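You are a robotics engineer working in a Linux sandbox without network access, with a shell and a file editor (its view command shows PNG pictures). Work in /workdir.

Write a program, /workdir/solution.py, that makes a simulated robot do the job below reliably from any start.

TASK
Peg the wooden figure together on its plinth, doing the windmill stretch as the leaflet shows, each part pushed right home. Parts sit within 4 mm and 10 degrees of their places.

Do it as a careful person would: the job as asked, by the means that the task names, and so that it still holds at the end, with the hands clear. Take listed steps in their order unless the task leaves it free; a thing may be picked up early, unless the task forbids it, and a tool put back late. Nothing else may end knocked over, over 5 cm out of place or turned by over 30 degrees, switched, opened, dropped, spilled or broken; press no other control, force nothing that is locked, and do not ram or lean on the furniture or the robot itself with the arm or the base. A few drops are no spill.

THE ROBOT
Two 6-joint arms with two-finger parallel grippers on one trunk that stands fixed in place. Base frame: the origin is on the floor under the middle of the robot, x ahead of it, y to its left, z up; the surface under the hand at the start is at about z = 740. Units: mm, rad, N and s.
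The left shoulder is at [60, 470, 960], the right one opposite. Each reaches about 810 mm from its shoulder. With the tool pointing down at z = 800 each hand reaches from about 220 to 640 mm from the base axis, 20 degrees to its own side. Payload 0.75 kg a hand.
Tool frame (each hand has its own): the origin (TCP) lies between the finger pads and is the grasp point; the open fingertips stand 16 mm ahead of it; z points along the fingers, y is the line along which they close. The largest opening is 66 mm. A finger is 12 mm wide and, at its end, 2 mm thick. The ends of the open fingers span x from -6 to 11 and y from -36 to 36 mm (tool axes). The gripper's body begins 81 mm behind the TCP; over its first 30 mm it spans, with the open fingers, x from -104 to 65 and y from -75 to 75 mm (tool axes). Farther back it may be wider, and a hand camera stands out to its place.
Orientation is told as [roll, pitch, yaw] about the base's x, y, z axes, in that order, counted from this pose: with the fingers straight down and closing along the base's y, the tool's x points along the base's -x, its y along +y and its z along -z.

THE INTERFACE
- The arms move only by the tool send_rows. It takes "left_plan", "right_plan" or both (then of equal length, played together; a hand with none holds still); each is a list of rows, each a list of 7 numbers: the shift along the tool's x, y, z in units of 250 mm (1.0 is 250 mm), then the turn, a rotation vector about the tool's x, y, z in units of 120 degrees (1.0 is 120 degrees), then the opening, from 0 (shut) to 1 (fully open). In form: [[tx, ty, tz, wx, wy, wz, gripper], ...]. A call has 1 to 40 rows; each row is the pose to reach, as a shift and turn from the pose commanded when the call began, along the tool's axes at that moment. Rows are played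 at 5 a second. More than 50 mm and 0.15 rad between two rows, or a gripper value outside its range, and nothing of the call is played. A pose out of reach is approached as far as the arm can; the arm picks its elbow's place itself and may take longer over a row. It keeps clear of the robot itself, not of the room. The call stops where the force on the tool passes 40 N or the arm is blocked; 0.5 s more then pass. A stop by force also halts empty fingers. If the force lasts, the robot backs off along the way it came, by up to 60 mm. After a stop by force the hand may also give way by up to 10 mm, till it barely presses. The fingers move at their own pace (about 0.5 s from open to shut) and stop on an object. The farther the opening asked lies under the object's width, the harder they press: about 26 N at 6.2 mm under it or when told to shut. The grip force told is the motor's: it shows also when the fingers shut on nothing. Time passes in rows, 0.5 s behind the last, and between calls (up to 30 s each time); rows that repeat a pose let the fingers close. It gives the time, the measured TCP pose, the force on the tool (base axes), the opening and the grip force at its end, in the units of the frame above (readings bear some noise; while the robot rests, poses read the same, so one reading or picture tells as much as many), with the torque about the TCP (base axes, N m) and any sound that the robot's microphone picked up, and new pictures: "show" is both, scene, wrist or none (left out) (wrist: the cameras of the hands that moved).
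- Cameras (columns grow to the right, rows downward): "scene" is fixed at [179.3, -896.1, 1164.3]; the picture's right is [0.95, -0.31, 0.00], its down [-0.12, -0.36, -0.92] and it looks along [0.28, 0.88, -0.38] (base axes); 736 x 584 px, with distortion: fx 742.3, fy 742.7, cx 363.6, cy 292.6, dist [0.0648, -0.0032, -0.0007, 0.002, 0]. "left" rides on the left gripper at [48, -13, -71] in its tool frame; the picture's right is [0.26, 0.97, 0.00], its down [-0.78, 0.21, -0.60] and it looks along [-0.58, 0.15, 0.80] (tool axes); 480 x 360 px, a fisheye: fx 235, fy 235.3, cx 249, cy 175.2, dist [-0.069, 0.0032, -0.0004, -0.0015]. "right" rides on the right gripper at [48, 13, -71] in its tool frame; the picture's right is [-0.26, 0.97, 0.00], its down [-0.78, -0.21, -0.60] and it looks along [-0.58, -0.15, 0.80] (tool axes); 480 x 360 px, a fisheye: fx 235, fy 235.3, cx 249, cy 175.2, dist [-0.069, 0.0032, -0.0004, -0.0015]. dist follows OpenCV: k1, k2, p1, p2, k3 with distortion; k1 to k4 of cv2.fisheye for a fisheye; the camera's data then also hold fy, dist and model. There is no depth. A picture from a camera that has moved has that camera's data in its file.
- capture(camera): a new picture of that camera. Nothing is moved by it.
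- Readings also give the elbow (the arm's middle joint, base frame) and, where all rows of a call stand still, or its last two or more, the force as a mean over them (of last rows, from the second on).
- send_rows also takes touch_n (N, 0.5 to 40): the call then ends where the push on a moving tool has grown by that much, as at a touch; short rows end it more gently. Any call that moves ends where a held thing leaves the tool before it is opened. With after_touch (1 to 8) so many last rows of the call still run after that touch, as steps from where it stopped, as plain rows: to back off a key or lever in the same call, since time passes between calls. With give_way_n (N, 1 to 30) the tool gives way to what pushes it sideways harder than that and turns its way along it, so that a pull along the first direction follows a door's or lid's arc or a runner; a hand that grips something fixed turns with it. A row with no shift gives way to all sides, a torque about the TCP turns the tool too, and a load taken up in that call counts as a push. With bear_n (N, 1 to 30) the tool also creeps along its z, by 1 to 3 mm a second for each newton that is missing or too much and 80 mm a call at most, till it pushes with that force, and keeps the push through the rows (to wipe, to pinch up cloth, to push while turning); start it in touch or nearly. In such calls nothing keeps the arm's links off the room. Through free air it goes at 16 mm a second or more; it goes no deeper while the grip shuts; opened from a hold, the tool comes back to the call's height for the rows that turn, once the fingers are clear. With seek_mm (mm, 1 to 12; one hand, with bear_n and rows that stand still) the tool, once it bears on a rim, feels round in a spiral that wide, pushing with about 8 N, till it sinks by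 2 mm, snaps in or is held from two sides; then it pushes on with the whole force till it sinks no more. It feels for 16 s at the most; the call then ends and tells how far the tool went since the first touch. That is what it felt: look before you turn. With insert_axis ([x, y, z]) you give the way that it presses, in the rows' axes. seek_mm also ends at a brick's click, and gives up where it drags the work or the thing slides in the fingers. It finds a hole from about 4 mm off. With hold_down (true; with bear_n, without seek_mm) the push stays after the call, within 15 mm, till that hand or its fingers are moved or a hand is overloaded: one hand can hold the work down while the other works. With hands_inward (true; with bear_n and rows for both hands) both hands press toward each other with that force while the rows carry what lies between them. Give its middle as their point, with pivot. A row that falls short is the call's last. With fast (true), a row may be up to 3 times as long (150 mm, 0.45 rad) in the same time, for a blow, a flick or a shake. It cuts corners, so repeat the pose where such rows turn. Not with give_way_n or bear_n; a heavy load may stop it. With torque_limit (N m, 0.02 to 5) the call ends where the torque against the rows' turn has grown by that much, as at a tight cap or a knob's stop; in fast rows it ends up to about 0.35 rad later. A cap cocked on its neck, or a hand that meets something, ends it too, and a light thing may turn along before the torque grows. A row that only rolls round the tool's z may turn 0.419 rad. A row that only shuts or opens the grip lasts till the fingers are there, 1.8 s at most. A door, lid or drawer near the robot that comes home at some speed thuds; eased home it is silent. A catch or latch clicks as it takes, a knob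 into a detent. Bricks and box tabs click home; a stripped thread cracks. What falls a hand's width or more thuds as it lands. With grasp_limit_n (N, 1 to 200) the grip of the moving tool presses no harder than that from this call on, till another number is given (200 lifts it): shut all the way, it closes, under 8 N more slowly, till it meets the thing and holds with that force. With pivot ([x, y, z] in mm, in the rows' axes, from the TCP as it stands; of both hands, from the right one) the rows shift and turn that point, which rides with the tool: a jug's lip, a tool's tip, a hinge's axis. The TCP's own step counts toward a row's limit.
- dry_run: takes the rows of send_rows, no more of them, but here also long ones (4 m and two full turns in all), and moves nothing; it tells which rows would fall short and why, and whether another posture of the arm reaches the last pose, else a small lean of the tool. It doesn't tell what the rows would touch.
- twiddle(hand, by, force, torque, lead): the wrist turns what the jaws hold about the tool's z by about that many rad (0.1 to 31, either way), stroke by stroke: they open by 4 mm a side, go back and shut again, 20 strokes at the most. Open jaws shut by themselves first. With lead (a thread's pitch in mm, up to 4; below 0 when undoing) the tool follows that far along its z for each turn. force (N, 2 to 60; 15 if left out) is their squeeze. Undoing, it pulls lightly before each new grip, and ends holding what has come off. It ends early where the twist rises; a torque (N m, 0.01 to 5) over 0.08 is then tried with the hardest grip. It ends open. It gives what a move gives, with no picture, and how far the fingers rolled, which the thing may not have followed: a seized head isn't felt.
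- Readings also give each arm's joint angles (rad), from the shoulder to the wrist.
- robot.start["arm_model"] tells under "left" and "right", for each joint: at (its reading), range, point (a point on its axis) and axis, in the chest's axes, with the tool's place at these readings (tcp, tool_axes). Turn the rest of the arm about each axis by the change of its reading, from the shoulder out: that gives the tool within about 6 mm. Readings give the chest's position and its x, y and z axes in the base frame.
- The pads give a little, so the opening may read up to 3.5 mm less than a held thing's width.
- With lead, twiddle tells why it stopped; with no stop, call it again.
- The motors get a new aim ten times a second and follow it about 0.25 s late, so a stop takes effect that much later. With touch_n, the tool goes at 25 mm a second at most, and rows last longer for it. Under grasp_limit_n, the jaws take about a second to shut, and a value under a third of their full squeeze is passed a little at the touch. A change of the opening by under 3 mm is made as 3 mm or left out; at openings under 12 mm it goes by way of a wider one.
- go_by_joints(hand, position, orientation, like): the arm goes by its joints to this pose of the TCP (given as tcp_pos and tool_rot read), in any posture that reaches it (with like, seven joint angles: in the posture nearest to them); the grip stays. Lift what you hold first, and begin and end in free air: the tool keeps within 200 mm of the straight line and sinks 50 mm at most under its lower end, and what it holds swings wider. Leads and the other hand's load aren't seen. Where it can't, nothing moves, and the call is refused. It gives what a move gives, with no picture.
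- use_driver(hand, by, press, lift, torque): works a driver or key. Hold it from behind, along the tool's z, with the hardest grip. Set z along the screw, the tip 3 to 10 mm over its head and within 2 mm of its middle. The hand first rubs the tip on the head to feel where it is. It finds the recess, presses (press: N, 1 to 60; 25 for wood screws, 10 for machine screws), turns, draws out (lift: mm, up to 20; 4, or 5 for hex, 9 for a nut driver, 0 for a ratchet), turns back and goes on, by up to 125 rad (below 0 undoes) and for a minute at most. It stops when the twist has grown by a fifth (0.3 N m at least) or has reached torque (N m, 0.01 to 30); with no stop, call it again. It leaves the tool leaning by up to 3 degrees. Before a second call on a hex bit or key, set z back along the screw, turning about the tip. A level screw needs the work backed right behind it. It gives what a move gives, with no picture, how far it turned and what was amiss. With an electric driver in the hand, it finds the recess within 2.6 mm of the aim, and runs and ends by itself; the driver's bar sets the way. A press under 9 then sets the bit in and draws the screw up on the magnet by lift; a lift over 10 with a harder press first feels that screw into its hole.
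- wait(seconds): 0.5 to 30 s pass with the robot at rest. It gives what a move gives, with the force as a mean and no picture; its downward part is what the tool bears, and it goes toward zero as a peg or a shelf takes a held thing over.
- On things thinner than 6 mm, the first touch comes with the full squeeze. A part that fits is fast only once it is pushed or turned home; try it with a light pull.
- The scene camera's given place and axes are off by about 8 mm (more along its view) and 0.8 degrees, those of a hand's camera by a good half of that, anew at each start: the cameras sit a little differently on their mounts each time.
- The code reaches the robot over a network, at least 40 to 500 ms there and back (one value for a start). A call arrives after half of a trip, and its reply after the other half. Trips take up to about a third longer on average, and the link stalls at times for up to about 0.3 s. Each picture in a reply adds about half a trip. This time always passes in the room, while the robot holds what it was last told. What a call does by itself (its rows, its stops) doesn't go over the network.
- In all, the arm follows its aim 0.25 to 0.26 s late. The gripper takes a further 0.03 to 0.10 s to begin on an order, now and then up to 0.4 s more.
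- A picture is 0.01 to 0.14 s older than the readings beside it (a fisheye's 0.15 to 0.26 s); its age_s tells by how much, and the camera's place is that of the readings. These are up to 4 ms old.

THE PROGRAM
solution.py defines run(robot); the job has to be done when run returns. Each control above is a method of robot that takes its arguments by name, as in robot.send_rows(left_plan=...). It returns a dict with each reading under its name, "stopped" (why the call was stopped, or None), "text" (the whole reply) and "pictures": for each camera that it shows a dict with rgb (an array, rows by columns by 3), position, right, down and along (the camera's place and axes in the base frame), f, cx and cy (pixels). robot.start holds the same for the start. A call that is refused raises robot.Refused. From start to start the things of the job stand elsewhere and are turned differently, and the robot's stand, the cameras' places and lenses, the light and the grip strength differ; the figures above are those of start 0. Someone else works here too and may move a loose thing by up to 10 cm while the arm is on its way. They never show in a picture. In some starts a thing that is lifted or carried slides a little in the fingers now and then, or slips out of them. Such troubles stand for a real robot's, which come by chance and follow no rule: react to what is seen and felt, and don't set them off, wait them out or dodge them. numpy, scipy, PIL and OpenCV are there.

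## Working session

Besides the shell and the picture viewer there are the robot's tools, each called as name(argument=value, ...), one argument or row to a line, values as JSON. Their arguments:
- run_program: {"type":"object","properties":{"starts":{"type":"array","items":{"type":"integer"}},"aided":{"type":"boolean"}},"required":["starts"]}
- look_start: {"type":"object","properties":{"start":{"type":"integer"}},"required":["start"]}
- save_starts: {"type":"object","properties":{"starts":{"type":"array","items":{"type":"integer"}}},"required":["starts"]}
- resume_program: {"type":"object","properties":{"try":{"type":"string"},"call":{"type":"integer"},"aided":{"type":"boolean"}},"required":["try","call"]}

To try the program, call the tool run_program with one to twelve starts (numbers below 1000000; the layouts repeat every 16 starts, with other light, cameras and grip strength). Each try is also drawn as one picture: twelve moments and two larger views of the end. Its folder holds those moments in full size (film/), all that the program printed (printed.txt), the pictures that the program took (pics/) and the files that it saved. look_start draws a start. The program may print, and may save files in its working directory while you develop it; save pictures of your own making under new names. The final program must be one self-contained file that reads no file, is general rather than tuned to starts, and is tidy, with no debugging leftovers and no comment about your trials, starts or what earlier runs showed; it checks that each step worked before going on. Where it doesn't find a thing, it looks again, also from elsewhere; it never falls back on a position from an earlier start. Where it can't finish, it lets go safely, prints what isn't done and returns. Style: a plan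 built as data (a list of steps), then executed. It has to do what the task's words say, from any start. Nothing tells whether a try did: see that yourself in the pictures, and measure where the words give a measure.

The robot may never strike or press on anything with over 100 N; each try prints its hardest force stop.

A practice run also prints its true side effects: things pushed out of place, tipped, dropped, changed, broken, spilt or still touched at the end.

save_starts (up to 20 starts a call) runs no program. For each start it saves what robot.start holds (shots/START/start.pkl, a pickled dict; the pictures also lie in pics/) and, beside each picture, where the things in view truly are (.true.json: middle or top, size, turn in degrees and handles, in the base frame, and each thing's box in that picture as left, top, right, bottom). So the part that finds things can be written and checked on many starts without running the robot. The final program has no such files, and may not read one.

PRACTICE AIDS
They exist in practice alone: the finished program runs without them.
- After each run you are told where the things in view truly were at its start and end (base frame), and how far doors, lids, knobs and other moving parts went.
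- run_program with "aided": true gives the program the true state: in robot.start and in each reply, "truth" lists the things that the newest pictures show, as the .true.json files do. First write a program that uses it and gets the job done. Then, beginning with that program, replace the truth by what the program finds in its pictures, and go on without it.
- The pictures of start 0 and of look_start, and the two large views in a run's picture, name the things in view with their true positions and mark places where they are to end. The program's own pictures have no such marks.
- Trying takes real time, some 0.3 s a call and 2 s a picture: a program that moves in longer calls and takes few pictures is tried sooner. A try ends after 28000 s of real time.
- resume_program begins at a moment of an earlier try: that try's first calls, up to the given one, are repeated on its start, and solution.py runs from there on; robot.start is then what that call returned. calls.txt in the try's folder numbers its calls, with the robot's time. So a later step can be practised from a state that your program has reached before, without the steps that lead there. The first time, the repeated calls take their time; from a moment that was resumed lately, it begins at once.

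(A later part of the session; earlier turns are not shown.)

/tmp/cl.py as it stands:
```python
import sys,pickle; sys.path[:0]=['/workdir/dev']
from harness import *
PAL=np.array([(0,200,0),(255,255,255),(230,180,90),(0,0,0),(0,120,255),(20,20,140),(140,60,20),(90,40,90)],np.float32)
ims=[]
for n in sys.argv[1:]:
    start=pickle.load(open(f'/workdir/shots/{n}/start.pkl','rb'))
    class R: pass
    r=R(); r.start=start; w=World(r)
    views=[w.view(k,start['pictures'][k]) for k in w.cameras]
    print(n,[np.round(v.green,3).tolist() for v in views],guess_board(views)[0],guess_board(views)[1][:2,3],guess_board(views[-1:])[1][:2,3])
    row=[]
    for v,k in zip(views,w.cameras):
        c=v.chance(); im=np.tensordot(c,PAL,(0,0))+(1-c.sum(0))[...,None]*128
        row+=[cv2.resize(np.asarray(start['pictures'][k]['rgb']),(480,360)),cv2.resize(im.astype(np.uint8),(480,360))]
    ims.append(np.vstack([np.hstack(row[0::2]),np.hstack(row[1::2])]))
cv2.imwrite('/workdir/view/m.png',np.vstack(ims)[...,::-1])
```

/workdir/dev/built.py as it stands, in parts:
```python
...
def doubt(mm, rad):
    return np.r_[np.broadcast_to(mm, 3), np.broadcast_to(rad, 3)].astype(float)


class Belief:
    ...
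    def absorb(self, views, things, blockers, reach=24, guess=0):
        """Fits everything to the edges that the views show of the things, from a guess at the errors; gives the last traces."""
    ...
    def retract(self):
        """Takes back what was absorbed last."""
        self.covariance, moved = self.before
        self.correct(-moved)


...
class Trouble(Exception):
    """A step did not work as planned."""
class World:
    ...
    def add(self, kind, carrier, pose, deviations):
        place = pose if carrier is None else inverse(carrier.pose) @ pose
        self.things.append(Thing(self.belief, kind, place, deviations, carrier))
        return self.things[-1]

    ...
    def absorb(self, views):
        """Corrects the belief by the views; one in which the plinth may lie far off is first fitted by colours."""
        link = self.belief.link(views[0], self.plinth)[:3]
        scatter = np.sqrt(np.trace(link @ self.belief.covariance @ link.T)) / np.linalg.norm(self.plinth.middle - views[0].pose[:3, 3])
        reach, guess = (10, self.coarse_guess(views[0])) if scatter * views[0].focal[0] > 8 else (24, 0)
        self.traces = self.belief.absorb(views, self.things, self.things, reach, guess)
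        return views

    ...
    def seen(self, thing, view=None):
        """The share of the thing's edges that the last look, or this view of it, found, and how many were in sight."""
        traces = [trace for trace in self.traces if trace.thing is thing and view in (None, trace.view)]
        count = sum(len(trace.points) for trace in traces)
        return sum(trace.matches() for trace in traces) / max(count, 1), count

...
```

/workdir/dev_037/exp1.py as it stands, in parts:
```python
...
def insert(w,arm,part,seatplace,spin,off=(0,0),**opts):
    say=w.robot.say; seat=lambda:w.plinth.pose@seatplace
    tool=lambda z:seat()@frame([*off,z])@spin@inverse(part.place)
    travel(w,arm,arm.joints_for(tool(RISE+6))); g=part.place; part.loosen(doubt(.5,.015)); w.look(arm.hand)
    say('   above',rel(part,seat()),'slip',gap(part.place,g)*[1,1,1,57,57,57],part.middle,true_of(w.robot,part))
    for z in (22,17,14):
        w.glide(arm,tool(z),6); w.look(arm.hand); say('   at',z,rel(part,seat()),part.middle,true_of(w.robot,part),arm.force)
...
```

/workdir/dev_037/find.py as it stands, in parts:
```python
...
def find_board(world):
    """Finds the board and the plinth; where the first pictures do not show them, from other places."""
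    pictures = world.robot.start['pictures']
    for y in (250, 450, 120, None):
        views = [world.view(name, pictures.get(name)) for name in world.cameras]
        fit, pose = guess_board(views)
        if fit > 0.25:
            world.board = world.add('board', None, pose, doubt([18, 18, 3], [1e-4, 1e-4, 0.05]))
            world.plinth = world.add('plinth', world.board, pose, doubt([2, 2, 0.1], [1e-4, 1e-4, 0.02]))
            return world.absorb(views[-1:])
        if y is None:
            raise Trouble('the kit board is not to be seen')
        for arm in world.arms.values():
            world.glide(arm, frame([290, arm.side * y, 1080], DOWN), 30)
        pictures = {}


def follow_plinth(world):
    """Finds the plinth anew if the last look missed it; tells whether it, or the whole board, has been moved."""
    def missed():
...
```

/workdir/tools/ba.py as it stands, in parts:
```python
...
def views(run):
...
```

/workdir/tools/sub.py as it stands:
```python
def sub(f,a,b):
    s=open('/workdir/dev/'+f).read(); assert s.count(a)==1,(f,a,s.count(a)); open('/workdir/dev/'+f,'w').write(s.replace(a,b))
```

```bash
cd /workdir; cat dev/job.py
```

```text
from handle import *

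# ---------------------------------------------------------------- the job


class Step:
    """Peg a part of this kind at this place on the plinth, on the parts of these earlier steps."""

    def __init__(self, name, kind, place, *below):
        self.name, self.kind, self.place, self.below = name, kind, place, below


STEPS = [
    Step('left shoe', 'shoe', frame([55, 33, 18])),
    Step('right shoe', 'shoe', frame([55, -33, 18])),
    Step('left shin', 'shin', frame([55, 33, 42]), 'left shoe'),
    Step('right shin', 'shin', frame([55, -33, 42]), 'right shoe'),
    Step('left thigh', 'thigh', frame([55, 33, 108]), 'left shin'),
    Step('right thigh', 'thigh', frame([55, -33, 108]), 'right shin'),
    Step('hip block', 'hip block', frame([55, 0, 178]), 'left thigh', 'right thigh'),
    Step('pegged arm', 'pegged arm', frame([-45, 0, 18])),
    Step('trunk', 'trunk', frame([-45, 0, 152]), 'hip block', 'pegged arm'),
    Step('wristband arm', 'wristband arm', frame([-45, 0, 258]), 'trunk'),
    Step('head', 'head', frame([-45, 0, 152]) @ NECK, 'trunk'),
]
# The parts by which a leaning figure is best pulled upright.
HANDLES = ['pegged arm', 'hip block', 'thigh', 'shin', 'shoe', 'trunk', 'wristband arm', 'head']
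MOST_MOVES, MOST_TROUBLES, MOST_REPEATS = 70, 30, 5


class Job:
    """Works through the steps, one carry at a time, from what the world looks like after each."""

    def __init__(self, world):
        self.world, self.built, self.foreseen, self.troubles, self.finished = world, {}, set(), [], False

    def seat(self, step):
        return self.world.plinth.pose @ step.place

    def resting_on(self, step):
        return [each for each in self.built if step.name in each.below]

    def astray(self):
        """The built steps whose parts are not home."""
        return [step for step, part in self.built.items()
                if part not in self.world.figure() or not is_home(part.kind, part.pose, self.seat(step))]

    def undone(self):
        return [step for step in STEPS if step not in self.built or step in self.astray()]

    def last_step(self, part):
        return [step for step in STEPS if step.kind == part.kind][-1]

    def things_at(self, step, part):
        """What will stand about when this step comes, the part aside."""
        world, earlier = self.world, [each for each in STEPS[:STEPS.index(step)] if each not in self.built]
        used = [thing for thing in world.loose() if thing.kind != step.kind and thing.kind in [each.kind for each in earlier]]
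        return standing(world, part, *used) + [Thing(world.belief, each.kind, self.seat(each)) for each in earlier]

    def put_by(self, part, avoid=()):
        """The cost and legs of setting the part down now where it can be fetched at its turn."""
        world, step = self.world, self.last_step(part)
        return plan_carry(world, part, self.seat(step), standing(world, part), self.things_at(step, part), avoid)

    def early_leg(self, step):
        """A carry that fetches a later part out of a corner that the growing figure would shut off, if there is one."""
        world = self.world
        for part in world.loose():
            last = self.last_step(part)
            if last is not step and part not in self.foreseen:
                self.foreseen.add(part)
                cost, _ = plan_carry(world, part, self.seat(last), self.things_at(last, part))
                if cost > 25:
                    cost_now, legs = self.put_by(part)
                    if cost_now < cost - 3:
                        return legs[0]
        return None

    def next_move(self, step):
        """The next move toward this step: of its own part, or of one that is in the way."""
        world, seat = self.world, self.seat(step)
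        parts = world.loose(step.kind)
        if not parts:
            raise Trouble(f'no {step.kind} is to be seen')
        _, legs = min([plan_carry(world, part, seat, standing(world, part)) for part in parts], key=lambda plan: plan[0])
        if legs:
            return legs[0]
        for part in parts:
            move = (plan_righting(world, part, standing(world, part)) or self.clearing_leg(part, seat)
                    or plan_righting(world, part, standing(world, part), 0.4) or plan_shove(world, part, standing(world, part)))
            if move:
                return move
        raise Trouble(f'there is no way to carry the {step.kind}')

    def clearing_leg(self, part, seat):
        """A carry of another part that lets this one be fetched, if there is one."""
        world = self.world
        for other in sorted(world.loose(), key=lambda thing: np.linalg.norm(thing.middle - part.middle))[1:6]:
            _, legs = plan_carry(world, part, seat, standing(world, part, other))
            if legs or plan_righting(world, part, standing(world, part, other), 0.4):
                avoid = [other.middle, part.middle] + [leg.rest[:3, 3] for leg in legs[:-1]]
                for leg in self.put_by(other, avoid)[1]:
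                    return leg
        return None

    def carried_by(self, support, step):
        """Where the part of the step would be if it had swayed with the part that bears it."""
        pose, place = self.built[support].pose, support.place
        height = step.place[2, 3] - place[2, 3]
        return shifted(self.seat(step), (pose - self.seat(support))[:3] @ (0, 0, height, 1))

    def judge(self, views, step, guesses):
        """The pose of the step's part: its seat, unless another fits the views clearly better; None if it is gone."""
        world, part = self.world, self.built[step]
        known, seat = standing(world, part), nearest_spin(part.kind, part.pose, self.seat(step))
        poses, edges = zip(trace_alone(views, part.kind, seat, doubt(0.7, 0.007), known), refit(world, views, part, guesses))
        at_home, elsewhere = Clues(world, views, known).fit(part.kind, np.array(poses)) + edges
        if at_home > max(0.1, elsewhere - 0.3):
            return seat
        near = np.abs(off_seat(part.kind, poses[1], seat)) < (20, 40, 0.35)
        return poses[1] if elsewhere > 0.4 and near.all() else None

    def inspect(self):
        """Looks closely at what is built, and takes back the steps whose parts have come off."""
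        world, views, steps, gone = self.world, [], sorted(self.built, key=STEPS.index), []
        for part in self.built.values():
            part.loosen(doubt(3, 0.03))
        for _ in range(2):
            views += look_at(world, np.mean([part.middle for part in self.built.values()], 0), 300, views)
        for arm in world.arms.values():
            park(world, arm)
        views += world.look('scene')
        tracked = {step: part.pose for step, part in self.built.items()}
        for step in steps:
            self.put_home(step)
        for step in steps:
            swayed = [self.carried_by(each, step) for each in steps if each.name in step.below]
            pose = self.judge(views, step, [tracked[step], *swayed])
            if pose is None:
                gone.append(step)
            else:
                self.built[step].put(world.plinth, pose, doubt(0.7, 0.01))
        for step in reversed(steps):
            above = self.resting_on(step)
            if any(step in gone or each not in self.astray() for each in above):
                self.put_home(step)
            elif step in gone:
                world.things.remove(self.built.pop(step))
        return views

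    def put_home(self, step):
        part = self.built[step]
        part.put(self.world.plinth, nearest_spin(part.kind, part.pose, self.seat(step)), doubt(0.5, 0.007))

    def check(self):
        """Sees whether all parts still stand where they stood, and finds those that do not."""
        world = self.world
        slipped = [step for step, part in self.built.items() if part not in world.things]
        for step in slipped:
            # It may have fallen onto its peg.
            self.built[step] = world.add(step.kind, world.plinth, self.seat(step), doubt(1, 0.01))
        self.built = {step: part for step, part in self.built.items() if part in world.figure()}
        for part in world.loose():
            part.loosen(doubt([0.3, 0.3, 0], [0, 0, 0.01]))
        views = world.look('scene')
        follow_plinth(world)
        for part in [part for part in world.loose() if world.lacks(part)]:
            world.things.remove(part)
        if slipped or self.astray() or any(map(world.lacks, world.figure())) or len(self.built) == len(STEPS):
            views = self.inspect()
        if missing(world):
            take_stock(world, views)

    def mend(self):
        """Brings home the lowest part that stands proud, or else the leaning figure by a part that it holds together well by."""
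        def rank(step):
            proud = off_seat(step.kind, self.built[step].pose, self.seat(step))[0] > 5
            return (0, STEPS.index(step)) if proud else (1, HANDLES.index(step.kind))

        world = self.world
        for step in sorted(self.astray(), key=rank):
            leg = plan_hold(world, self.built[step], standing(world, self.built[step]), HOLDS[step.kind], lambda hold: hold.cost)
            if leg is not None:
                world.failed_grips.append((leg.arm, leg.hold))
                return reseat(world, leg, step.place, not self.resting_on(step))
        raise Trouble('the figure leans and cannot be reached')

    def advance(self, step):
        world = self.world
        leg = self.early_leg(step) or self.next_move(step)
        if isinstance(leg, Shove):
            return shove(world, leg)
        world.failed_grips.append((leg.arm, leg.hold))
        take(world, leg)
        if leg.final:
            self.built[step] = leg.part
            peg_on(world, leg.arm, step.place)
        elif leg.rest is None:
            put_away(world, leg.arm)
        else:
            set_down(world, leg.arm, leg.rest)
        world.failed_grips.pop()

    def clear_hands(self):
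        for arm in self.world.arms.values():
            self.attempt(lambda: clear_hand(self.world, arm)) or self.attempt(lambda: clear_hand(self.world, arm))

    def attempt(self, action):
        """Does something, and tells whether it went without trouble."""
        try:
            action()
            return True
        except (Trouble, self.world.robot.Refused, ValueError) as trouble:
            print(f'trouble: {trouble}')
            self.troubles.append((len(self.built), str(trouble)))
            return False

    def hopeless(self):
        return len(self.troubles) > MOST_TROUBLES or any(self.troubles.count(each) > MOST_REPEATS for each in self.troubles)

    def move_on(self):
        self.check()
        self.finished = not self.undone()
        if self.astray():
            self.mend()
        elif self.undone():
            self.advance(self.undone()[0])

    def work(self):
        world = self.world
        while not self.hopeless() and not self.attempt(lambda: survey(world)):
            pass
        for _ in range(MOST_MOVES):
            if self.finished or self.hopeless():
                break
            if not self.attempt(self.move_on):
                self.clear_hands()
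        if world.board is not None:
            self.clear_hands()
        for arm in world.arms.values():
            if arm.held is not None:
                self.attempt(lambda: let_down(world, arm))


def run(robot):
    job = Job(World(robot))
    job.work()
    print('the figure is built' if job.finished else 'not done: ' + ', '.join(step.name for step in job.undone()))
```

```bash
cd /workdir; python3 /tmp/cl.py 1068 1074
```

```text
1068 [[4.65, 0.055, 0.117], [4.7220001220703125, 0.07500000298023224, 0.11100000143051147], [4.500999927520752, 0.12700000405311584, 0.12300000339746475]] 0.24112543417473375 [ 442. -110.] [ 442. -110.]
1074 [[4.565000057220459, -0.010999999940395355, 0.13099999725818634], [4.631999969482422, 0.1120000034570694, 0.12999999523162842], [4.427000045776367, 0.05400000140070915, 0.12600000202655792]] 0.6240422545439854 [ 406. -188.] [ 442. -194.]
```

View /workdir/view/m.png

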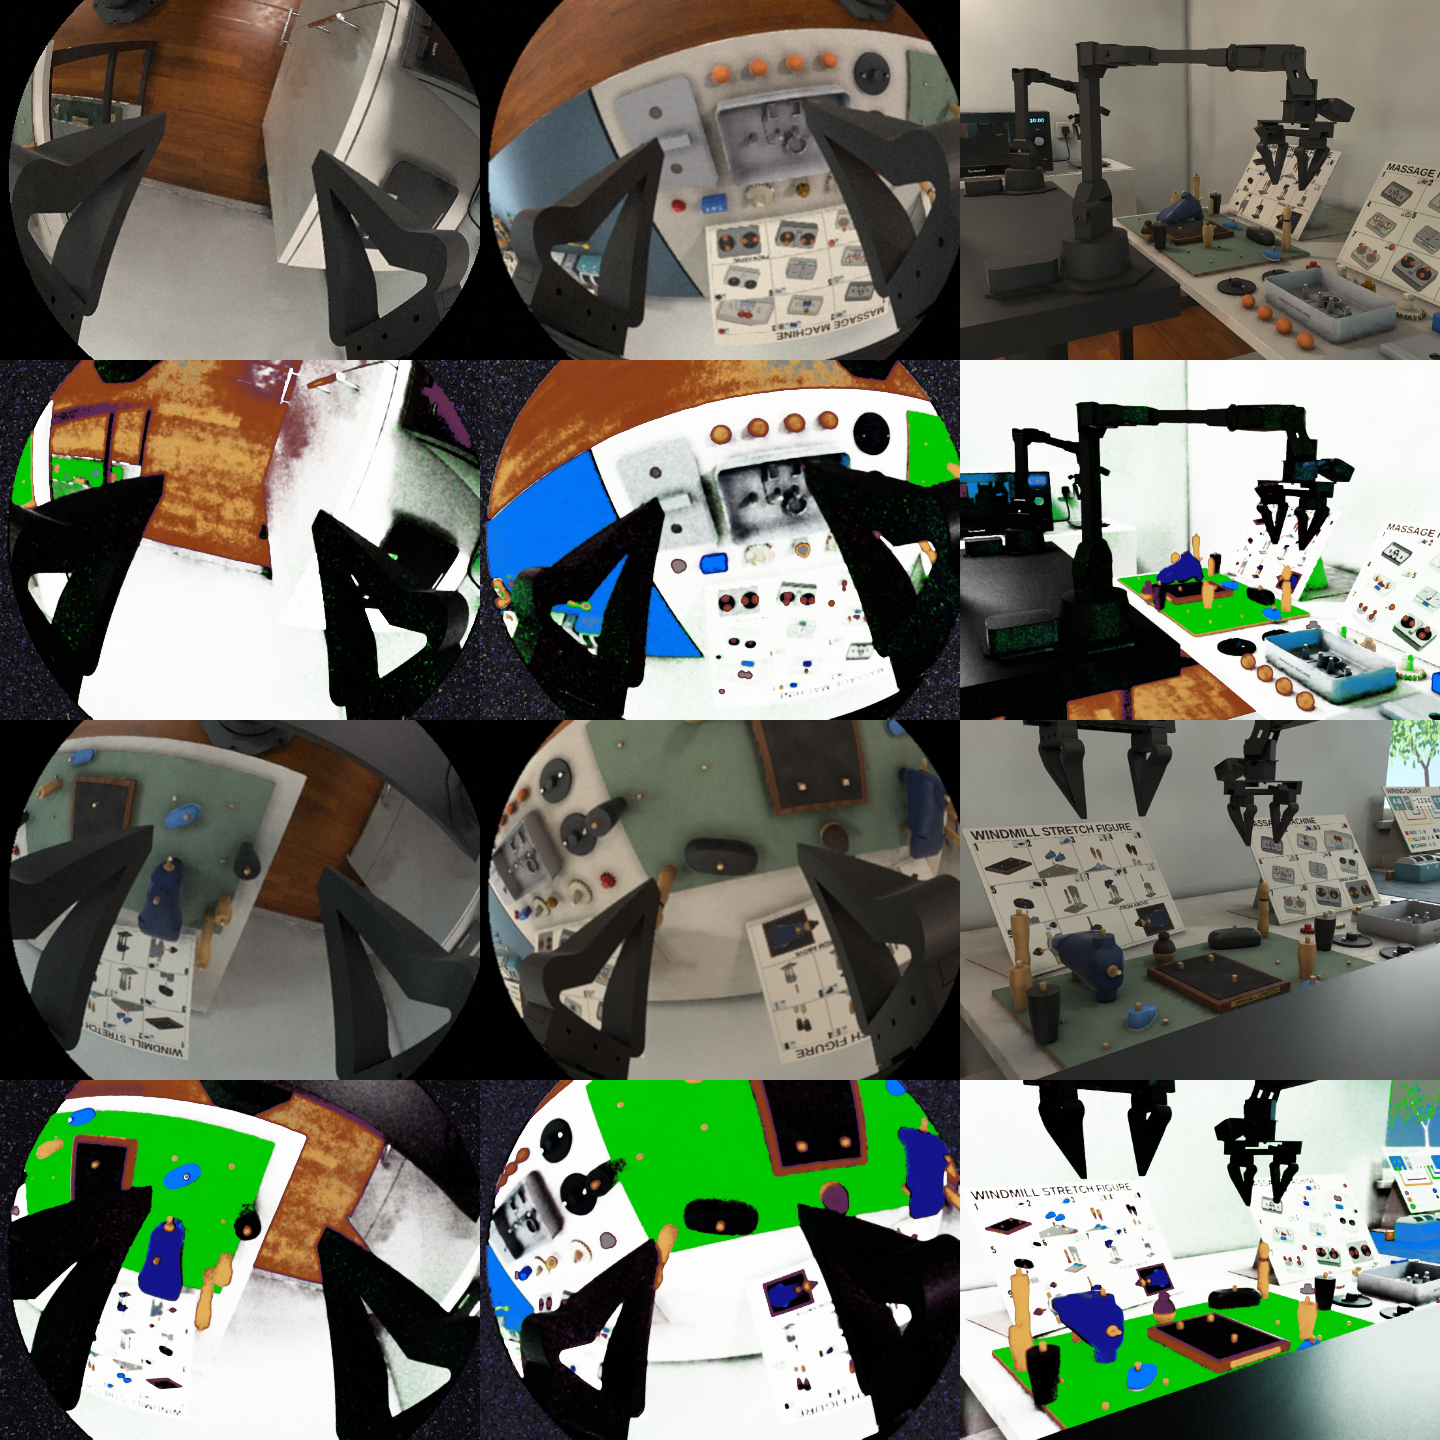

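```bash
cd /workdir; python3 - <<'E'
import sys; sys.path.insert(0,'tools')
from sub import sub
sub('find.py','''        if fit > 0.25:
            world.board = world.add('board', None, pose, doubt([18, 18, 3], [1e-4, 1e-4, 0.05]))
            world.plinth = world.add('plinth', world.board, pose, doubt([2, 2, 0.1], [1e-4, 1e-4, 0.02]))
            return world.absorb(views[-1:])
        if y is None:
            raise Trouble('the kit board is not to be seen')
''','''        world.board = world.add('board', None, pose, doubt([18, 18, 3], [1e-4, 1e-4, 0.05]))
        world.plinth = world.add('plinth', world.board, pose, doubt([2, 2, 0.1], [1e-4, 1e-4, 0.02]))
        world.absorb(views[-1:])
        if fit > 0.15 and world.seen(world.plinth)[0] > 0.33:
            return
        world.belief.retract()
        if y is None and fit > 0.3:
            return
        world.things, world.board, world.plinth = [], None, None
        if y is None:
            raise Trouble('the kit board is not to be seen')
''')
E
python3 tools/build.py; python3 tools/boardtest.py 1068 1074 88 7; awk -v a=480 -v b=570 '{n=substr($1,2)+0} n>=a&&n<=b' runs/037_start83/notes.txt | cut -c1-220
```

```text
2491 lines
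1068 l 0.75  r 0.68  board 0.70 plinth 0.58 [-2.5 -8.4] 2s
1074 l 0.40  r 0.78  board 0.29 plinth 0.66 [ 2.8 -2.5] 2s
88 l 0.85  r 0.56  board 0.62 plinth 0.69 [ 4.4 -0.4] 2s
7 l 0.79  r 0.74  board 0.61 plinth 0.44 [ 0.9 -1.4] 2s
[480]    inch [ 0.4 -0.9 -0.3  0.5  0.3 -0.1] dq [-1.5  1.   7.4 -2.  -9.3 19. ] ov0.0
[481]    inch [-0.4 -1.6  0.7  0.7 -0.5  0.6] dq [ -7.5   1.1  20.7 -13.9 -34.8  23. ] ov0.0
[481]    LOWER [6] -> 6.6 [ 0.6 -0.2] F [ 0.9 -1.9 -0.8] pegged arm mid[ 465.5 -125.6  846.4] rel[ 0.2  0.6  6.6  0.7 -0.5  0.6] grip[-1.3  1.6  0.3 -0.4 -0.9  0.9]
[482]    inch [-1.3 -1.  -1.3  0.4 -0.6  0.7] dq [ -0.9   1.   18.4 -36.3 -14.5  40. ] ov0.0
[483]    inch [-1.  -1.   2.   0.1 -0.7  0.6] dq [  1.3   0.1   1.6 -13.8   0.   14. ] ov0.0
[484]    inch [-0.9  0.2  1.3 -0.5 -0.5  0.8] dq [  2.2  -1.7  17.7 -47.1  -9.1  43. ] ov0.0
[484]    LOWER (3, 0, -1.5) -> -0.2 [ 0.2 -0.8] F [0.4 0.  3.1] pegged arm mid[ 465.  -124.8  839.6] rel[ 0.8  0.2 -0.2 -0.5 -0.5  0.8] grip[-1.3  1.6  0.3 -0.4 -0.9  0.9]
[487]    look 71/77 31/33 pegged arm mid[ 465.2 -124.2  839.6] rel[-0.2 -0.1 -0.1 -0.2 -0.1  0.7] grip[-1.6  1.1 -0.1 -0.  -0.6  0.7] true [ 465 -125  840] yaw-83 tilt0 foot767 
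[487]    PUSH True
[487]  - let go
[489]    plinth [ 0.2 -0.9  0.2 -0.  -0.   0. ] true [ 510 -125  763] yaw0 tilt0 foot749
[491]    look 74/75 47/54 pegged arm mid[ 464.6 -123.6  839.9] rel[-0.4 -0.4  0.2 -0.4 -0.3  0. ] true [ 465 -125  839] yaw-83 tilt0 foot767 
[492]    look    
[492]    plan trunk 45 2 legs 1s
[492] == take trunk left tilt 55  at (33, 0, 50) t=809 -> [382.3  -3.9 756.6]
[494]    look 133/191 trunk mid[599.   52.1 807.6] tilt0.2 true [598  50 807] yaw0 tilt0 foot749 
[496]    look 129/179 trunk mid[599.   52.3 807.6] tilt0.1 true [598  50 807] yaw0 tilt0 foot749 
[498]    look 87/162 trunk mid[599.1  52.4 807.6] tilt0.2 true [598  50 807] yaw0 tilt0 foot749 
[501]    look 87/157 trunk mid[599.6  52.4 807.5] grip[-1.4  0.5 -0.1 -0.4 -0.2  0.2] true [599  50 808] yaw0 tilt0 foot749 
[501]    holds 64.6 grip [20.9, 20.6]
[502]    inch [-0.1  0.2 -2.8  0.1  0.2  0. ] dq [ 0.3 -0.6 -1.7 -8.   1.5  9. ] ov0.9
[503]    inch [-1.5 -0.2 -0.9  0.6 -0.2  1.3] dq [ -9.   -0.1 -18.2 -14.2  38.8  11. ] ov0.9
[504]    inch [ 0.4 -0.8 -0.   1.  -0.4  1.7] dq [ -0.5  -0.5 -18.6 -13.9  16.7  24. ] ov0.9
[505]    inch [-1.3 -3.8 -1.5  2.6 -1.1  3.7] dq [-17.4  -1.  -57.5 -36.8  84.2  56. ] ov1.0
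[506]    look 88/157 trunk mid[598.9  49.8 838.2] grip[-1.8  0.6 -1.6  0.5  1.8  0.4] true [598  47 839] yaw3 tilt2 foot778 
[506]  - bring
[510]    look 17/168 6/60 trunk mid[447.6  -3.1 816.1] rel[-15.6  -1.1  28.7   4.8   0.3   2.1] grip[-0.9  0.1 -0.2 -0.6  7.  -1. ] true [447  -6 818] yaw0 tilt56 foot715 
[510]    REFIT 0.32
[513]    look 13/155 9/60 trunk mid[445.4  -3.8 801.9] rel[-7.1  0.9 12.4  1.1 -1.1  0.1] grip[-0.9 -0.3 -0.5  0.2  7.  -0.4] true [445  -5 806] yaw-1 tilt43 foot704 
[513]    REFIT 0.63
[513]    look 103/147 37/50 trunk mid[444.6  -4.1 805.5] rel[-22.1   1.4  26.5  14.7  -1.5  -0.4] grip[ -5.8   0.6 -20.4   0.7  20.8   0.4] true [445  -5 806] yaw-1 tilt43 foot704 
[516]    look 12/152 2/30 trunk mid[448.4  -3.3 804. ] rel[-7.4  0.4 17.1  3.  -1.4  2. ] grip[ -5.8   0.6 -20.3   0.7  21.    0.4] true [449  -5 803] yaw1 tilt40 foot702 
[516]    REFIT 0.62
[516]    look 78/119 16/24 trunk mid[449.1  -3.4 802.8] rel[-14.9  -0.4  24.2  12.4  -0.7   2. ] grip[-10.4   0.3 -29.5   1.   30.4   0.2] true [449  -5 803] yaw1 tilt40 foot702 
[519]    look 13/119 0/12 trunk mid[446.6  -4.9 801.2] rel[-6.9 -1.7 13.2  2.2 -1.2  2.5] grip[-10.4   0.3 -29.4   1.1  30.6   0.3] true [448  -6 800] yaw2 tilt38 foot700 
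[519]    REFIT 0.34
[519]    look 46/117 9/13 trunk mid[448.3  -4.5 799.5] rel[-10.2  -1.3  17.2   8.2  -1.6   3.1] grip[-14.1   1.  -33.2   0.4  36.5   0.9] true [448  -6 800] yaw2 tilt38 foot700 
[522]    look 7/122 0/0 trunk mid[446.2  -5.3 803.1] rel[-6.6 -2.9 13.7  0.8 -0.5  2.5] grip[-14.1   1.2 -33.3   0.3  36.5   0.8] true [446  -7 801] yaw2 tilt39 foot702 
[522]    REFIT 0.49
[522]    look 62/106 0/1 trunk mid[444.9  -4.5 799.4] rel[-16.8  -5.5  19.2  12.3   2.6   3.1] grip[-19.8  -0.9 -43.6   0.2  48.2  -1.7] true [446  -7 801] yaw2 tilt39 foot702 
[525]    look 9/129 0/0 trunk mid[444.6  -3.6 803. ] rel[-7.  -1.5 12.1 -0.3 -0.4  2.9] grip[-19.8  -0.9 -43.7   0.2  48.2  -1.8] true [447  -6 802] yaw1 tilt39 foot701 
[525]    REFIT 0.37
[525]    look 39/95 0/0 trunk mid[446.2  -3.6 801.4] rel[-17.6  -2.3  22.4  13.4   0.2   3.4] grip[-32.3  -0.8 -51.6   0.   61.9  -1.7] true [447  -6 802] yaw1 tilt39 foot701 
[528]    look 3/92 0/0 trunk mid[448.1  -4.  802.5] rel[-8.3 -2.7 16.6  4.3  0.5  2.8] grip[-32.4  -0.9 -51.8   0.   61.9  -1.7] true [450  -7 802] yaw1 tilt39 foot701 
[528]    REFIT 0.25
[529]    inch [ 0.2 -3.8 11.6 -1.3  1.3 -1.2] dq [   0.5   -5.9   57.9  104.2    1.  -114. ] ov0.0
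[530]    inch [-1.2 -3.6  9.5 -1.5  1.9 -2.4] dq [  0.7 -11.3  28.6  16.1 -18.4 -24. ] ov0.0
[531]    inch [-1.3 -3.2  6.6 -1.   3.2 -3. ] dq [  2.2  -8.9  14.6  -3.3 -23.2   5. ] ov0.0
[532]    inch [-1.4 -2.5  5.9 -1.3  3.5 -3.4] dq [  1.6  -6.5  14.3   6.8  -9.4 -14. ] ov0.0
[533]    inch [-0.9 -2.   7.9 -1.5  4.6 -4. ] dq [  3.6  -9.4  15.2   1.5 -22.   -9. ] ov0.0
[533]    LOWER (2, -1, -3) -> 8.1 [-2.9 -4.2] F [-2.3  1.4  3.7] trunk mid[444.6  -7.5 796.4] rel[-8.5 -0.1  9.8  4.6 -0.8 -4.2] grip[-32.4  -0.9 -51.8   0.   61.9  -1.7]
[533]  - let go
[535]    inch [ 7.3  1.7  4.5 -0.4 -0.   0.3] dq [ -1.5  -1.8   5.7  -3.4   5.4 -11. ] ov0.0
[536]    inch [15.9  1.9 -2.6 -0.5  0.   0.3] dq [-0.1  0.   0.4 -0.2  0.3 -1. ] ov0.0
[537]    inch [  9.5   3.3 -17.9   0.3   0.    1. ] dq [ -2.    1.8  -4.4 -13.8   6.9  20. ] ov0.0
[538]    inch [  0.1  11.2 -27.1   3.3   1.    0.6] dq [  5.7 -62.6  67.9 -23.   -8.2  58. ] ov0.0
[538]    plinth [ 0.3 -0.8  0.2 -0.  -0.  -0.1] true [ 510 -125  763] yaw0 tilt0 foot749
[539]    look 7/86 trunk mid[442.3  -1.3 786. ] rel[ 0.5  2.3 -2.   0.7  0.1  0. ] true [446   3 791] yaw-3 tilt30 foot693 
[539]    REFIT 0.19
[539] TROUBLE the trunk is not where it should be
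[542]    look  trunk mid[442.3  -1.3 786. ] rel[ 0.5  2.3 -2.   0.7  0.1  0. ] true [448  -5 789] yaw-3 tilt29 foot696 BAD board:3/51
[544]    look    
[544]    find trunk 0.71 1 views [423.6   4.9 804.2] tilt 30 true [448  -5 789] yaw-3 tilt29 foot696
[544]    find trunk 0.91 1 views [454.5  -8.7 784.8] tilt 30 true [448  -5 789] yaw-3 tilt29 foot696
[546]    look    
[546]    find trunk 1.17 2 views [448.9  -4.  788.5] tilt 29 true [448  -5 789] yaw-3 tilt29 foot696
[546] == take trunk right tilt 55  at (33, 0, 50) t=917 -> seat
[548]    look 138/179 trunk mid[447.9  -3.8 788.5] tilt29.6 true [448  -5 789] yaw-3 tilt29 foot696 
[550]    look 112/160 trunk mid[447.9  -3.7 788.5] tilt29.6 true [448  -5 789] yaw-3 tilt29 foot696 
[552]    look 79/125 trunk mid[447.9  -3.7 788.6] tilt29.5 true [448  -5 789] yaw-3 tilt29 foot696 
[555]    look 84/121 trunk mid[448.5  -3.8 788.6] grip[ 0.7  0.5  0.5 -0.4  0.1  0.6] true [449  -5 789] yaw-3 tilt29 foot696 
[555]    holds 65.0 grip [20.7, 21.1]
[556]    inch [-1.  -0.6 -2.3 -0.3  0.6 -0.1] dq [ -0.8   1.7  -8.9  11.6  15.4 -10. ] ov0.5
[557]    inch [ 0.3 -0.1 -1.5 -0.8  0.1 -0.2] dq [  2.3   0.5 -15.5  -8.8  19.2  -2. ] ov0.5
[558]    inch [-0.7  1.5 -1.9 -0.9  0.5 -0.3] dq [  1.5   0.4 -19.4  11.1  22.4 -10. ] ov0.5
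[559]    inch [-0.2  1.5  0.7 -2.6  0.8 -1.8] dq [  4.3   1.7 -82.    7.  111.2 -20. ] ov0.6
[560]    look 79/122 trunk mid[448.1  -3.1 820.9] grip[ 0.7  0.4  0.5 -0.3  0.2  0.5] true [448  -4 822] yaw-5 tilt30 foot727 
[560]  - bring
[561]    STOP stopped in row 12 (right hand): the held thing left the tool; the commanded pose is now the measured one
[561]    TEXT ['heard: thud, thud']
[561] TROUBLE the right arm stopped: stopped in row 12 (right hand): the held thing left the tool; the commanded pose is now the measured one
[562]    TEXT ['heard: thud']
[565]    look    BAD trunk:0/109
[565] INSPECT
[567]    look    BAD trunk:5/104
[569]    look    BAD trunk:2/75
```

```bash
cd /workdir; cat tools/rowsq.py tools/drops.py; python3 tools/rowsq.py 037_start83 561; python3 tools/rowsq.py 037_start83 507;  grep -c . runs/037_start83/notes.txt; grep -n "TROUBLE\|INJECT\|holds" runs/037_start83/notes.txt | cut -c1-160
```

```text
"""rowsq.py RUN CALL [n]: joint aims of a call (assuming commanded = measured at its start)."""
import sys; sys.path[:0]=['/workdir/dev']
from harness import *
np.set_printoptions(precision=3)
L=pickle.load(open(f'/workdir/runs/{sys.argv[1]}/log.pkl','rb')); n=int(sys.argv[2]); N=int(sys.argv[3]) if len(sys.argv)>3 else 8
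name,k,r=L[n]; hand=[h for h in ('left','right') if h+'_plan' in k][0]
prev=[x[2] for x in L[:n] if hand+'_joint angles' in x[2]][-1]
Q=lambda r:np.delete(r[hand+'_joint angles'],2)*JOINT_SIGNS[hand]
q0=Q(prev); T0=linkage(q0)[0]; print('from',q0,'ov',overload(q0,'trunk').round(2),np.array(prev[hand+'_tcp_pos']),prev[hand+'_wrist_force'])
for row in k[hand+'_plan'][:N]:
    T=T0@frame(np.array(row[:3])*250,turn(np.array(row[3:6])*np.radians(120))); q=linkage_angles(T); print('    ',q-q0,'ov',overload(q,'trunk').round(2),(T[:3,3]-T0[:3,3]).round())
print('end ',Q(r)-q0,np.array(r[hand+'_tcp_pos'])-prev[hand+'_tcp_pos'],r[hand+'_wrist_force'],r['stopped'] and r['stopped'][:20],len(k[hand+'_plan']))
import sys; sys.path[:0]=['/workdir/dev']
from harness import *
import glob,re
for d in sorted(glob.glob('/workdir/runs/0[3-9]*')):
    if not os.path.exists(d+'/log.pkl') or not os.path.exists(d+'/notes.txt') or d.split('/')[-1][:3]<sys.argv[1]: continue
    N=open(d+'/notes.txt').read().split('\n'); L=None; cur=None; takes=0
    for i,l in enumerate(N):
        m=re.match(r'\[(\d+)\] == take (.*?) (left|right) tilt (\S+) (flip)? ?at (\(.*?\))',l)
        if m: cur=m; takes+=1
        if '   holds' in l: nh=int(l[1:l.index(']')]); hl=l.split()[2:]
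        if 'TROUBLE' in l and 'left the' in l:
            n=int(l[1:l.index(']')]); L=L or pickle.load(open(d+'/log.pkl','rb')); h=cur[3]
            if not L[n][2]: continue
            a=[x[2] for x in L[:nh+1] if h+'_tcp_pos' in x[2]][-1]; b=L[n][2]
            print(d[-11:],n,'take#',takes,cur[2],cur[4],cur[5] or '',cur[6],' '.join(hl),'dt %.1f'%(b['time']-a['time']),'calls',n-nh,'moved',(np.array(b[h+'_tcp_pos'])-a[h+'_tcp_pos']).round(),(b['stopped'] or '')[11:17])
from [ 1.056  0.948  0.887 -0.513  1.206  1.19 ] ov 0.62 [431.9   2.5 833.5] [-3.1, -4.9, -3.8]
     [ 0.015 -0.    -0.031 -0.041 -0.048 -0.015] ov 0.77 [ 5. 19. 15.]
     [ 0.015 -0.    -0.031 -0.041 -0.048 -0.015] ov 0.77 [ 5. 19. 15.]
     [ 0.007 -0.    -0.056  0.018  0.056  0.001] ov 0.67 [-3.  5. 16.]
     [ 0.003 -0.001 -0.08   0.07   0.154  0.008] ov 0.59 [-14.  -6.  18.]
     [-0.001 -0.001 -0.105  0.122  0.252  0.014] ov 0.5 [-26. -16.  22.]
     [-0.005 -0.001 -0.129  0.173  0.35   0.021] ov 0.41 [-40. -25.  27.]
     [-0.01  -0.002 -0.153  0.225  0.448  0.027] ov 0.32 [-53. -34.  34.]
     [-0.014 -0.002 -0.178  0.276  0.545  0.034] ov 0.23 [-68. -42.  42.]
end  [-0.021  0.007 -0.287  0.417  0.853  0.04 ] [-108.2  -61.3   78.4] [0.9, 1.4, 0.0] stopped in row 12 (r 36
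from [-0.908  1.     0.997  1.131  0.815 -1.555] ov 1.0 [568.3  33.  835.8] [-2.5, 4.6, -2.5]
     [-0.017  0.     0.032  0.05   0.054  0.041] ov 0.87 [-8.  8. -5.]
     [-0.033  0.     0.049  0.092  0.108  0.083] ov 0.78 [-14.  13.  -4.]
     [-0.05   0.     0.065  0.135  0.162  0.124] ov 0.7 [-20.  17.  -1.]
     [-0.067  0.     0.081  0.177  0.216  0.166] ov 0.61 [-26.  21.   2.]
     [-0.083  0.     0.098  0.219  0.27   0.207] ov 0.52 [-32.  24.   7.]
     [-0.1    0.     0.114  0.261  0.324  0.248] ov 0.44 [-38.  27.  12.]
     [-0.116  0.     0.13   0.303  0.378  0.29 ] ov 0.36 [-45.  30.  18.]
     [-0.133  0.     0.147  0.346  0.432  0.331] ov 0.28 [-52.  31.  25.]
end  [-0.165 -0.147  0.075 -0.616  0.171  0.302] [-150.4  -50.9   -2.1] [-2.9, 5.0, -1.9] None 40
606
35:[31]    holds 7.0 grip [20.8, 21.2]
42:[37] INJECT DROP hip block [ 654.8 -183.6  850.1]
43:[40] TROUBLE injected
56:[55]    holds 28.2 grip [20.5, 20.8]
63:[61] INJECT DROP shoe [448.6  48.3 930.3]
65:[64] TROUBLE injected
79:[83]    holds 28.2 grip [20.9, 20.7]
109:[122]    holds 6.7 grip [21.1, 21.7]
133:[152]    holds 28.2 grip [20.8, 20.9]
163:[192]    holds 29.1 grip [20.8, 21.3]
193:[232]    holds 28.5 grip [21.3, 20.8]
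231:[277]    holds 38.1 grip [21.4, 20.8]
266:[322]    holds 37.8 grip [20.6, 21.1]
290:[353]    holds 37.4 grip [21.4, 20.8]
321:[390]    holds 7.0 grip [20.8, 20.7]
346:[423]    holds 47.0 grip [20.8, 20.5]
376:[461]    holds 24.0 grip [20.3, 20.6]
409:[501]    holds 64.6 grip [20.9, 20.6]
449:[539] TROUBLE the trunk is not where it should be
461:[555]    holds 65.0 grip [20.7, 21.1]
470:[561] TROUBLE the right arm stopped: stopped in row 12 (right hand): the held thing left the tool; the commanded pose is now the measured one
505:[592] TROUBLE no trunk is to be seen
525:[615] TROUBLE no trunk is to be seen
545:[638] TROUBLE no trunk is to be seen
565:[661] TROUBLE no trunk is to be seen
585:[684] TROUBLE no trunk is to be seen
605:[707] TROUBLE no trunk is to be seen
```

```bash
cd /workdir; python3 tools/drops.py 030; echo; grep -H "== take trunk" runs/03[3-7]*/notes.txt | cut -c6-120; echo; for d in runs/03[3-7]*; do echo -n "${d:5} "; grep -A12 "== take trunk" $d/notes.txt | grep holds | cut -d' ' -f5- | tr '\n' ' '; echo; done
```

```text
033_start62 128 take# 2 shoe 30  (0, 0, 32.2) 6.6 grip [27.0, 27.4] dt 10.7 calls 6 moved [-21. -12. 166.] row 7 
033_start63 377 take# 8 hip block 20  (0, 0, 19) 47.2 grip [22.0, 21.9] dt 11.7 calls 6 moved [ -7.   6. 227.] row 10
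036_start67 142 take# 3 shoe 10  (0, 0, 32.2) 6.5 grip [30.4, 30.0] dt 9.0 calls 6 moved [  9.   5. 114.] row 4 
036_start91 527 take# 13 trunk 35  (33, 0, 50) 64.8 grip [28.0, 27.6] dt 9.9 calls 6 moved [ -3.  -1. 152.] row 6 
036_start91 593 take# 15 wristband arm 45  (0, 0, 62) 19.5 grip [27.9, 28.4] dt 11.0 calls 6 moved [ -3.   1. 186.] row 9 
37_start107 533 take# 14 trunk 120  (0, 0, 6) 34.4 grip [33.4, 32.6] dt 35.8 calls 6 moved [ 23.  14. 161.] row 22
37_start107 594 take# 16 trunk 120  (0, 0, 6) 33.3 grip [33.4, 32.3] dt 43.6 calls 6 moved [-59.  93. 130.] row 23
037_start71 566 take# 15 trunk 35  (33, 0, 50) 64.7 grip [23.5, 23.5] dt 20.5 calls 11 moved [-13.   4.  57.] row 2 
037_start73 583 take# 12 trunk 55  (33, 0, 50) 64.5 grip [33.0, 32.9] dt 35.1 calls 11 moved [-10. -13. 119.] row 10
037_start83 561 take# 15 trunk 55  (33, 0, 50) 65.0 grip [20.7, 21.1] dt 15.1 calls 6 moved [-108.  -60.  112.] row 12

033_start49/notes.txt:[441] == take trunk left tilt 55  at (33, 0, 50) t=609 -> [380.3  -4.7 756.5]
033_start51/notes.txt:[528] == take trunk left tilt 55  at (33, 0, 50) t=803 -> [381.   -3.9 755.5]
033_start51/notes.txt:[564] == take trunk right tilt 55  at (33, 0, 50) t=854 -> seat
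033_start53/notes.txt:[431] == take trunk left tilt 25  at (33, 0, 50) t=697 -> seat
033_start53/notes.txt:[472] == take trunk left tilt 35  at (33, 0, 50) t=765 -> any
033_start53/notes.txt:[524] == take trunk left tilt 45  at (33, 0, 50) t=841 -> any
033_start54/notes.txt:[528] == take trunk left tilt 55  at (33, 0, 50) t=833 -> [385.1  28.3 756.2]
033_start54/notes.txt:[574] == take trunk right tilt 55  at (33, 0, 50) t=898 -> seat
033_start57/notes.txt:[457] == take trunk left tilt 25  at (33, 0, 50) t=821 -> [335.4  24.  755.7]
033_start57/notes.txt:[499] == take trunk right tilt 55  at (33, 0, 50) t=902 -> seat
033_start58/notes.txt:[471] == take trunk left tilt 35  at (33, 0, 50) t=639 -> [342.1  70.1 755.8]
033_start58/notes.txt:[509] == take trunk right tilt 55  at (33, 0, 50) t=684 -> seat
033_start58/notes.txt:[575] == take trunk right tilt 35  at (33, 0, 50) t=800 -> seat
033_start60/notes.txt:[655] == take trunk left tilt 15  at (33, 0, 50) t=1233 -> [331.   27.5 756.2]
033_start60/notes.txt:[695] == take trunk right tilt 55  at (33, 0, 50) t=1312 -> seat
033_start62/notes.txt:[454] == take trunk left tilt 15  at (33, 0, 50) t=830 -> [354.6 -17.7 756.1]
033_start62/notes.txt:[488] == take trunk right tilt 45  at (33, 0, 50) t=900 -> seat
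033_start63/notes.txt:[471] == take trunk left tilt 55  at (33, 0, 50) t=747 -> [327.2  -6.6 755.4]
033_start63/notes.txt:[503] == take trunk right tilt 45  at (33, 0, 50) t=795 -> seat
036_start65/notes.txt:[491] == take trunk left tilt 55  at (33, 0, 50) t=666 -> [383.3  -8.8 755.4]
036_start65/notes.txt:[534] == take trunk left tilt 55  at (33, 0, 50) t=739 -> [383.7  -8.7 755.2]
036_start65/notes.txt:[571] == take trunk right tilt 55  at (33, 0, 50) t=790 -> seat
036_start68/notes.txt:[481] == take trunk left tilt 55  at (33, 0, 50) t=652 -> [331.9  -1.5 756.1]
036_start68/notes.txt:[516] == take trunk right tilt 45  at (33, 0, 50) t=701 -> seat
036_start72/notes.txt:[430] == take trunk right tilt 55  at (33, 0, 50) t=695 -> seat
036_start72/notes.txt:[485] == take trunk right tilt 45  at (33, 0, 50) t=818 -> seat
036_start75/notes.txt:[466] == take trunk right tilt 45  at (33, 0, 50) t=680 -> seat
036_start75/notes.txt:[508] == take trunk right tilt 35  at (33, 0, 50) t=754 -> seat
036_start77/notes.txt:[473] == take trunk right tilt 45  at (33, 0, 50) t=754 -> seat
036_start78/notes.txt:[430] == take trunk left tilt 15  at (33, 0, 50) t=610 -> [357.9 -20.1 755.8]
036_start78/notes.txt:[471] == take trunk right tilt 45  at (33, 0, 50) t=677 -> seat
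036_start91/notes.txt:[469] == take trunk right tilt 45  at (33, 0, 50) t=713 -> seat
036_start91/notes.txt:[512] == take trunk right tilt 35  at (33, 0, 50) t=794 -> seat
036_start91/notes.txt:[537] == take trunk right tilt 25  at (33, 0, 50) t=837 -> seat
037_start107/notes.txt:[488] == take trunk right tilt 55  at (33, 0, 50) t=751 -> seat
037_start107/notes.txt:[518] == take trunk left tilt 120  at (0, 0, 6) t=813 -> any
037_start107/notes.txt:[572] == take trunk right tilt 120  at (0, 0, 6) t=931 -> any
037_start69/notes.txt:[518] == take trunk left tilt 25  at (33, 0, 50) t=860 -> seat
037_start70/notes.txt:[758] == take trunk left tilt 55  at (33, 0, 50) t=1333 -> [383.   22.3 756.4]
037_start70/notes.txt:[793] == take trunk right tilt 55  at (33, 0, 50) t=1398 -> seat
037_start71/notes.txt:[546] == take trunk left tilt 35  at (33, 0, 50) t=961 -> [339.7  22.8 756.4]
037_start71/notes.txt:[572] == take trunk left tilt 25  at (33, 0, 50) t=1010 -> [339.7  22.8 756.4]
037_start71/notes.txt:[609] == take trunk right tilt 55  at (33, 0, 50) t=1068 -> seat
037_start73/notes.txt:[520] == take trunk left tilt 25  at (33, 0, 50) t=981 -> [334.   22.3 757. ]
037_start73/notes.txt:[556] == take trunk right tilt 55  at (33, 0, 50) t=1058 -> seat
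037_start73/notes.txt:[593] == take trunk right tilt 45  at (33, 0, 50) t=1154 -> seat
037_start74/notes.txt:[595] == take trunk left tilt 35  at (33, 0, 50) t=1024 -> [339.9  70.8 756.8]
037_start74/notes.txt:[631] == take trunk right tilt 55  at (33, 0, 50) t=1088 -> seat
037_start76/notes.txt:[620] == take trunk left tilt 15  at (33, 0, 50) t=935 -> [334.1  26.5 754.8]
037_start76/notes.txt:[661] == take trunk right tilt 55  at (33, 0, 50) t=1005 -> seat
037_start79/notes.txt:[483] == take trunk left tilt 55  at (33, 0, 50) t=749 -> [327.9  -8.8 756.1]
037_start79/notes.txt:[516] == take trunk right tilt 45  at (33, 0, 50) t=799 -> seat
037_start83/notes.txt:[492] == take trunk left tilt 55  at (33, 0, 50) t=809 -> [382.3  -3.9 756.6]
037_start83/notes.txt:[546] == take trunk right tilt 55  at (33, 0, 50) t=917 -> seat

033_start49 holds 64.8 grip [28.5, 28.6] 
033_start51 holds 64.6 grip [33.0, 33.0] holds 64.4 grip [32.7, 33.0] 
033_start53 holds 64.7 grip [33.0, 33.1] holds 65.1 grip [32.3, 33.3] holds 65.1 grip [33.3, 33.0] 
033_start54 holds 64.5 grip [27.0, 27.2] 
033_start57 holds 64.3 grip [30.1, 30.0] 
033_start58 holds 65.3 grip [27.4, 27.3] holds 64.7 grip [27.4, 27.1] holds 65.0 grip [27.0, 26.6] 
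033_start59 
033_start60 holds 65.0 grip [32.3, 32.2] holds 65.0 grip [30.7, 31.0] 
033_start62 holds 64.8 grip [26.7, 26.7] holds 64.8 grip [26.9, 26.8] 
033_start63 holds 64.8 grip [22.0, 21.8] 
034_start59 
035_start11 
036_start65 holds 64.8 grip [32.9, 32.9] holds 64.8 grip [32.3, 32.8] holds 64.8 grip [32.4, 32.6] 
036_start67 
036_start68 holds 64.0 grip [32.9, 32.7] holds 64.8 grip [32.7, 32.8] 
036_start72 holds 64.4 grip [27.3, 27.2] holds 64.4 grip [26.6, 27.1] 
036_start75 holds 65.0 grip [26.8, 27.2] holds 64.3 grip [26.9, 27.3] 
036_start77 holds 64.7 grip [32.5, 33.3] 
036_start78 holds 64.7 grip [28.8, 28.7] 
036_start91 holds 64.5 grip [28.0, 28.4] holds 64.8 grip [28.0, 27.6] holds 64.5 grip [28.1, 27.6] 
037_start107 holds 64.8 grip [32.4, 33.1] holds 34.4 grip [33.4, 32.6] holds 33.3 grip [33.4, 32.3] 
037_start69 holds 64.8 grip [29.8, 30.2] 
037_start70 holds 64.6 grip [33.6, 33.1] holds 64.6 grip [32.9, 32.6] 
037_start71 holds 64.7 grip [23.5, 23.5] holds 65.0 grip [24.4, 23.9] holds 65.4 grip [22.6, 22.9] 
037_start73 holds 65.1 grip [30.6, 31.6] holds 64.8 grip [32.9, 32.9] 
037_start74 holds 64.8 grip [32.7, 33.2] holds 63.9 grip [32.7, 33.0] 
037_start76 holds 64.7 grip [33.1, 33.0] holds 64.7 grip [32.9, 32.9] 
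037_start79 holds 64.6 grip [29.1, 29.2] holds 64.3 grip [28.6, 28.7] 
037_start83 holds 64.6 grip [20.9, 20.6] holds 65.0 grip [20.7, 21.1] 
037_start88 grep: runs/034_start59/notes.txt: No such file or directory
grep: runs/035_start11/notes.txt: No such file or directory
```

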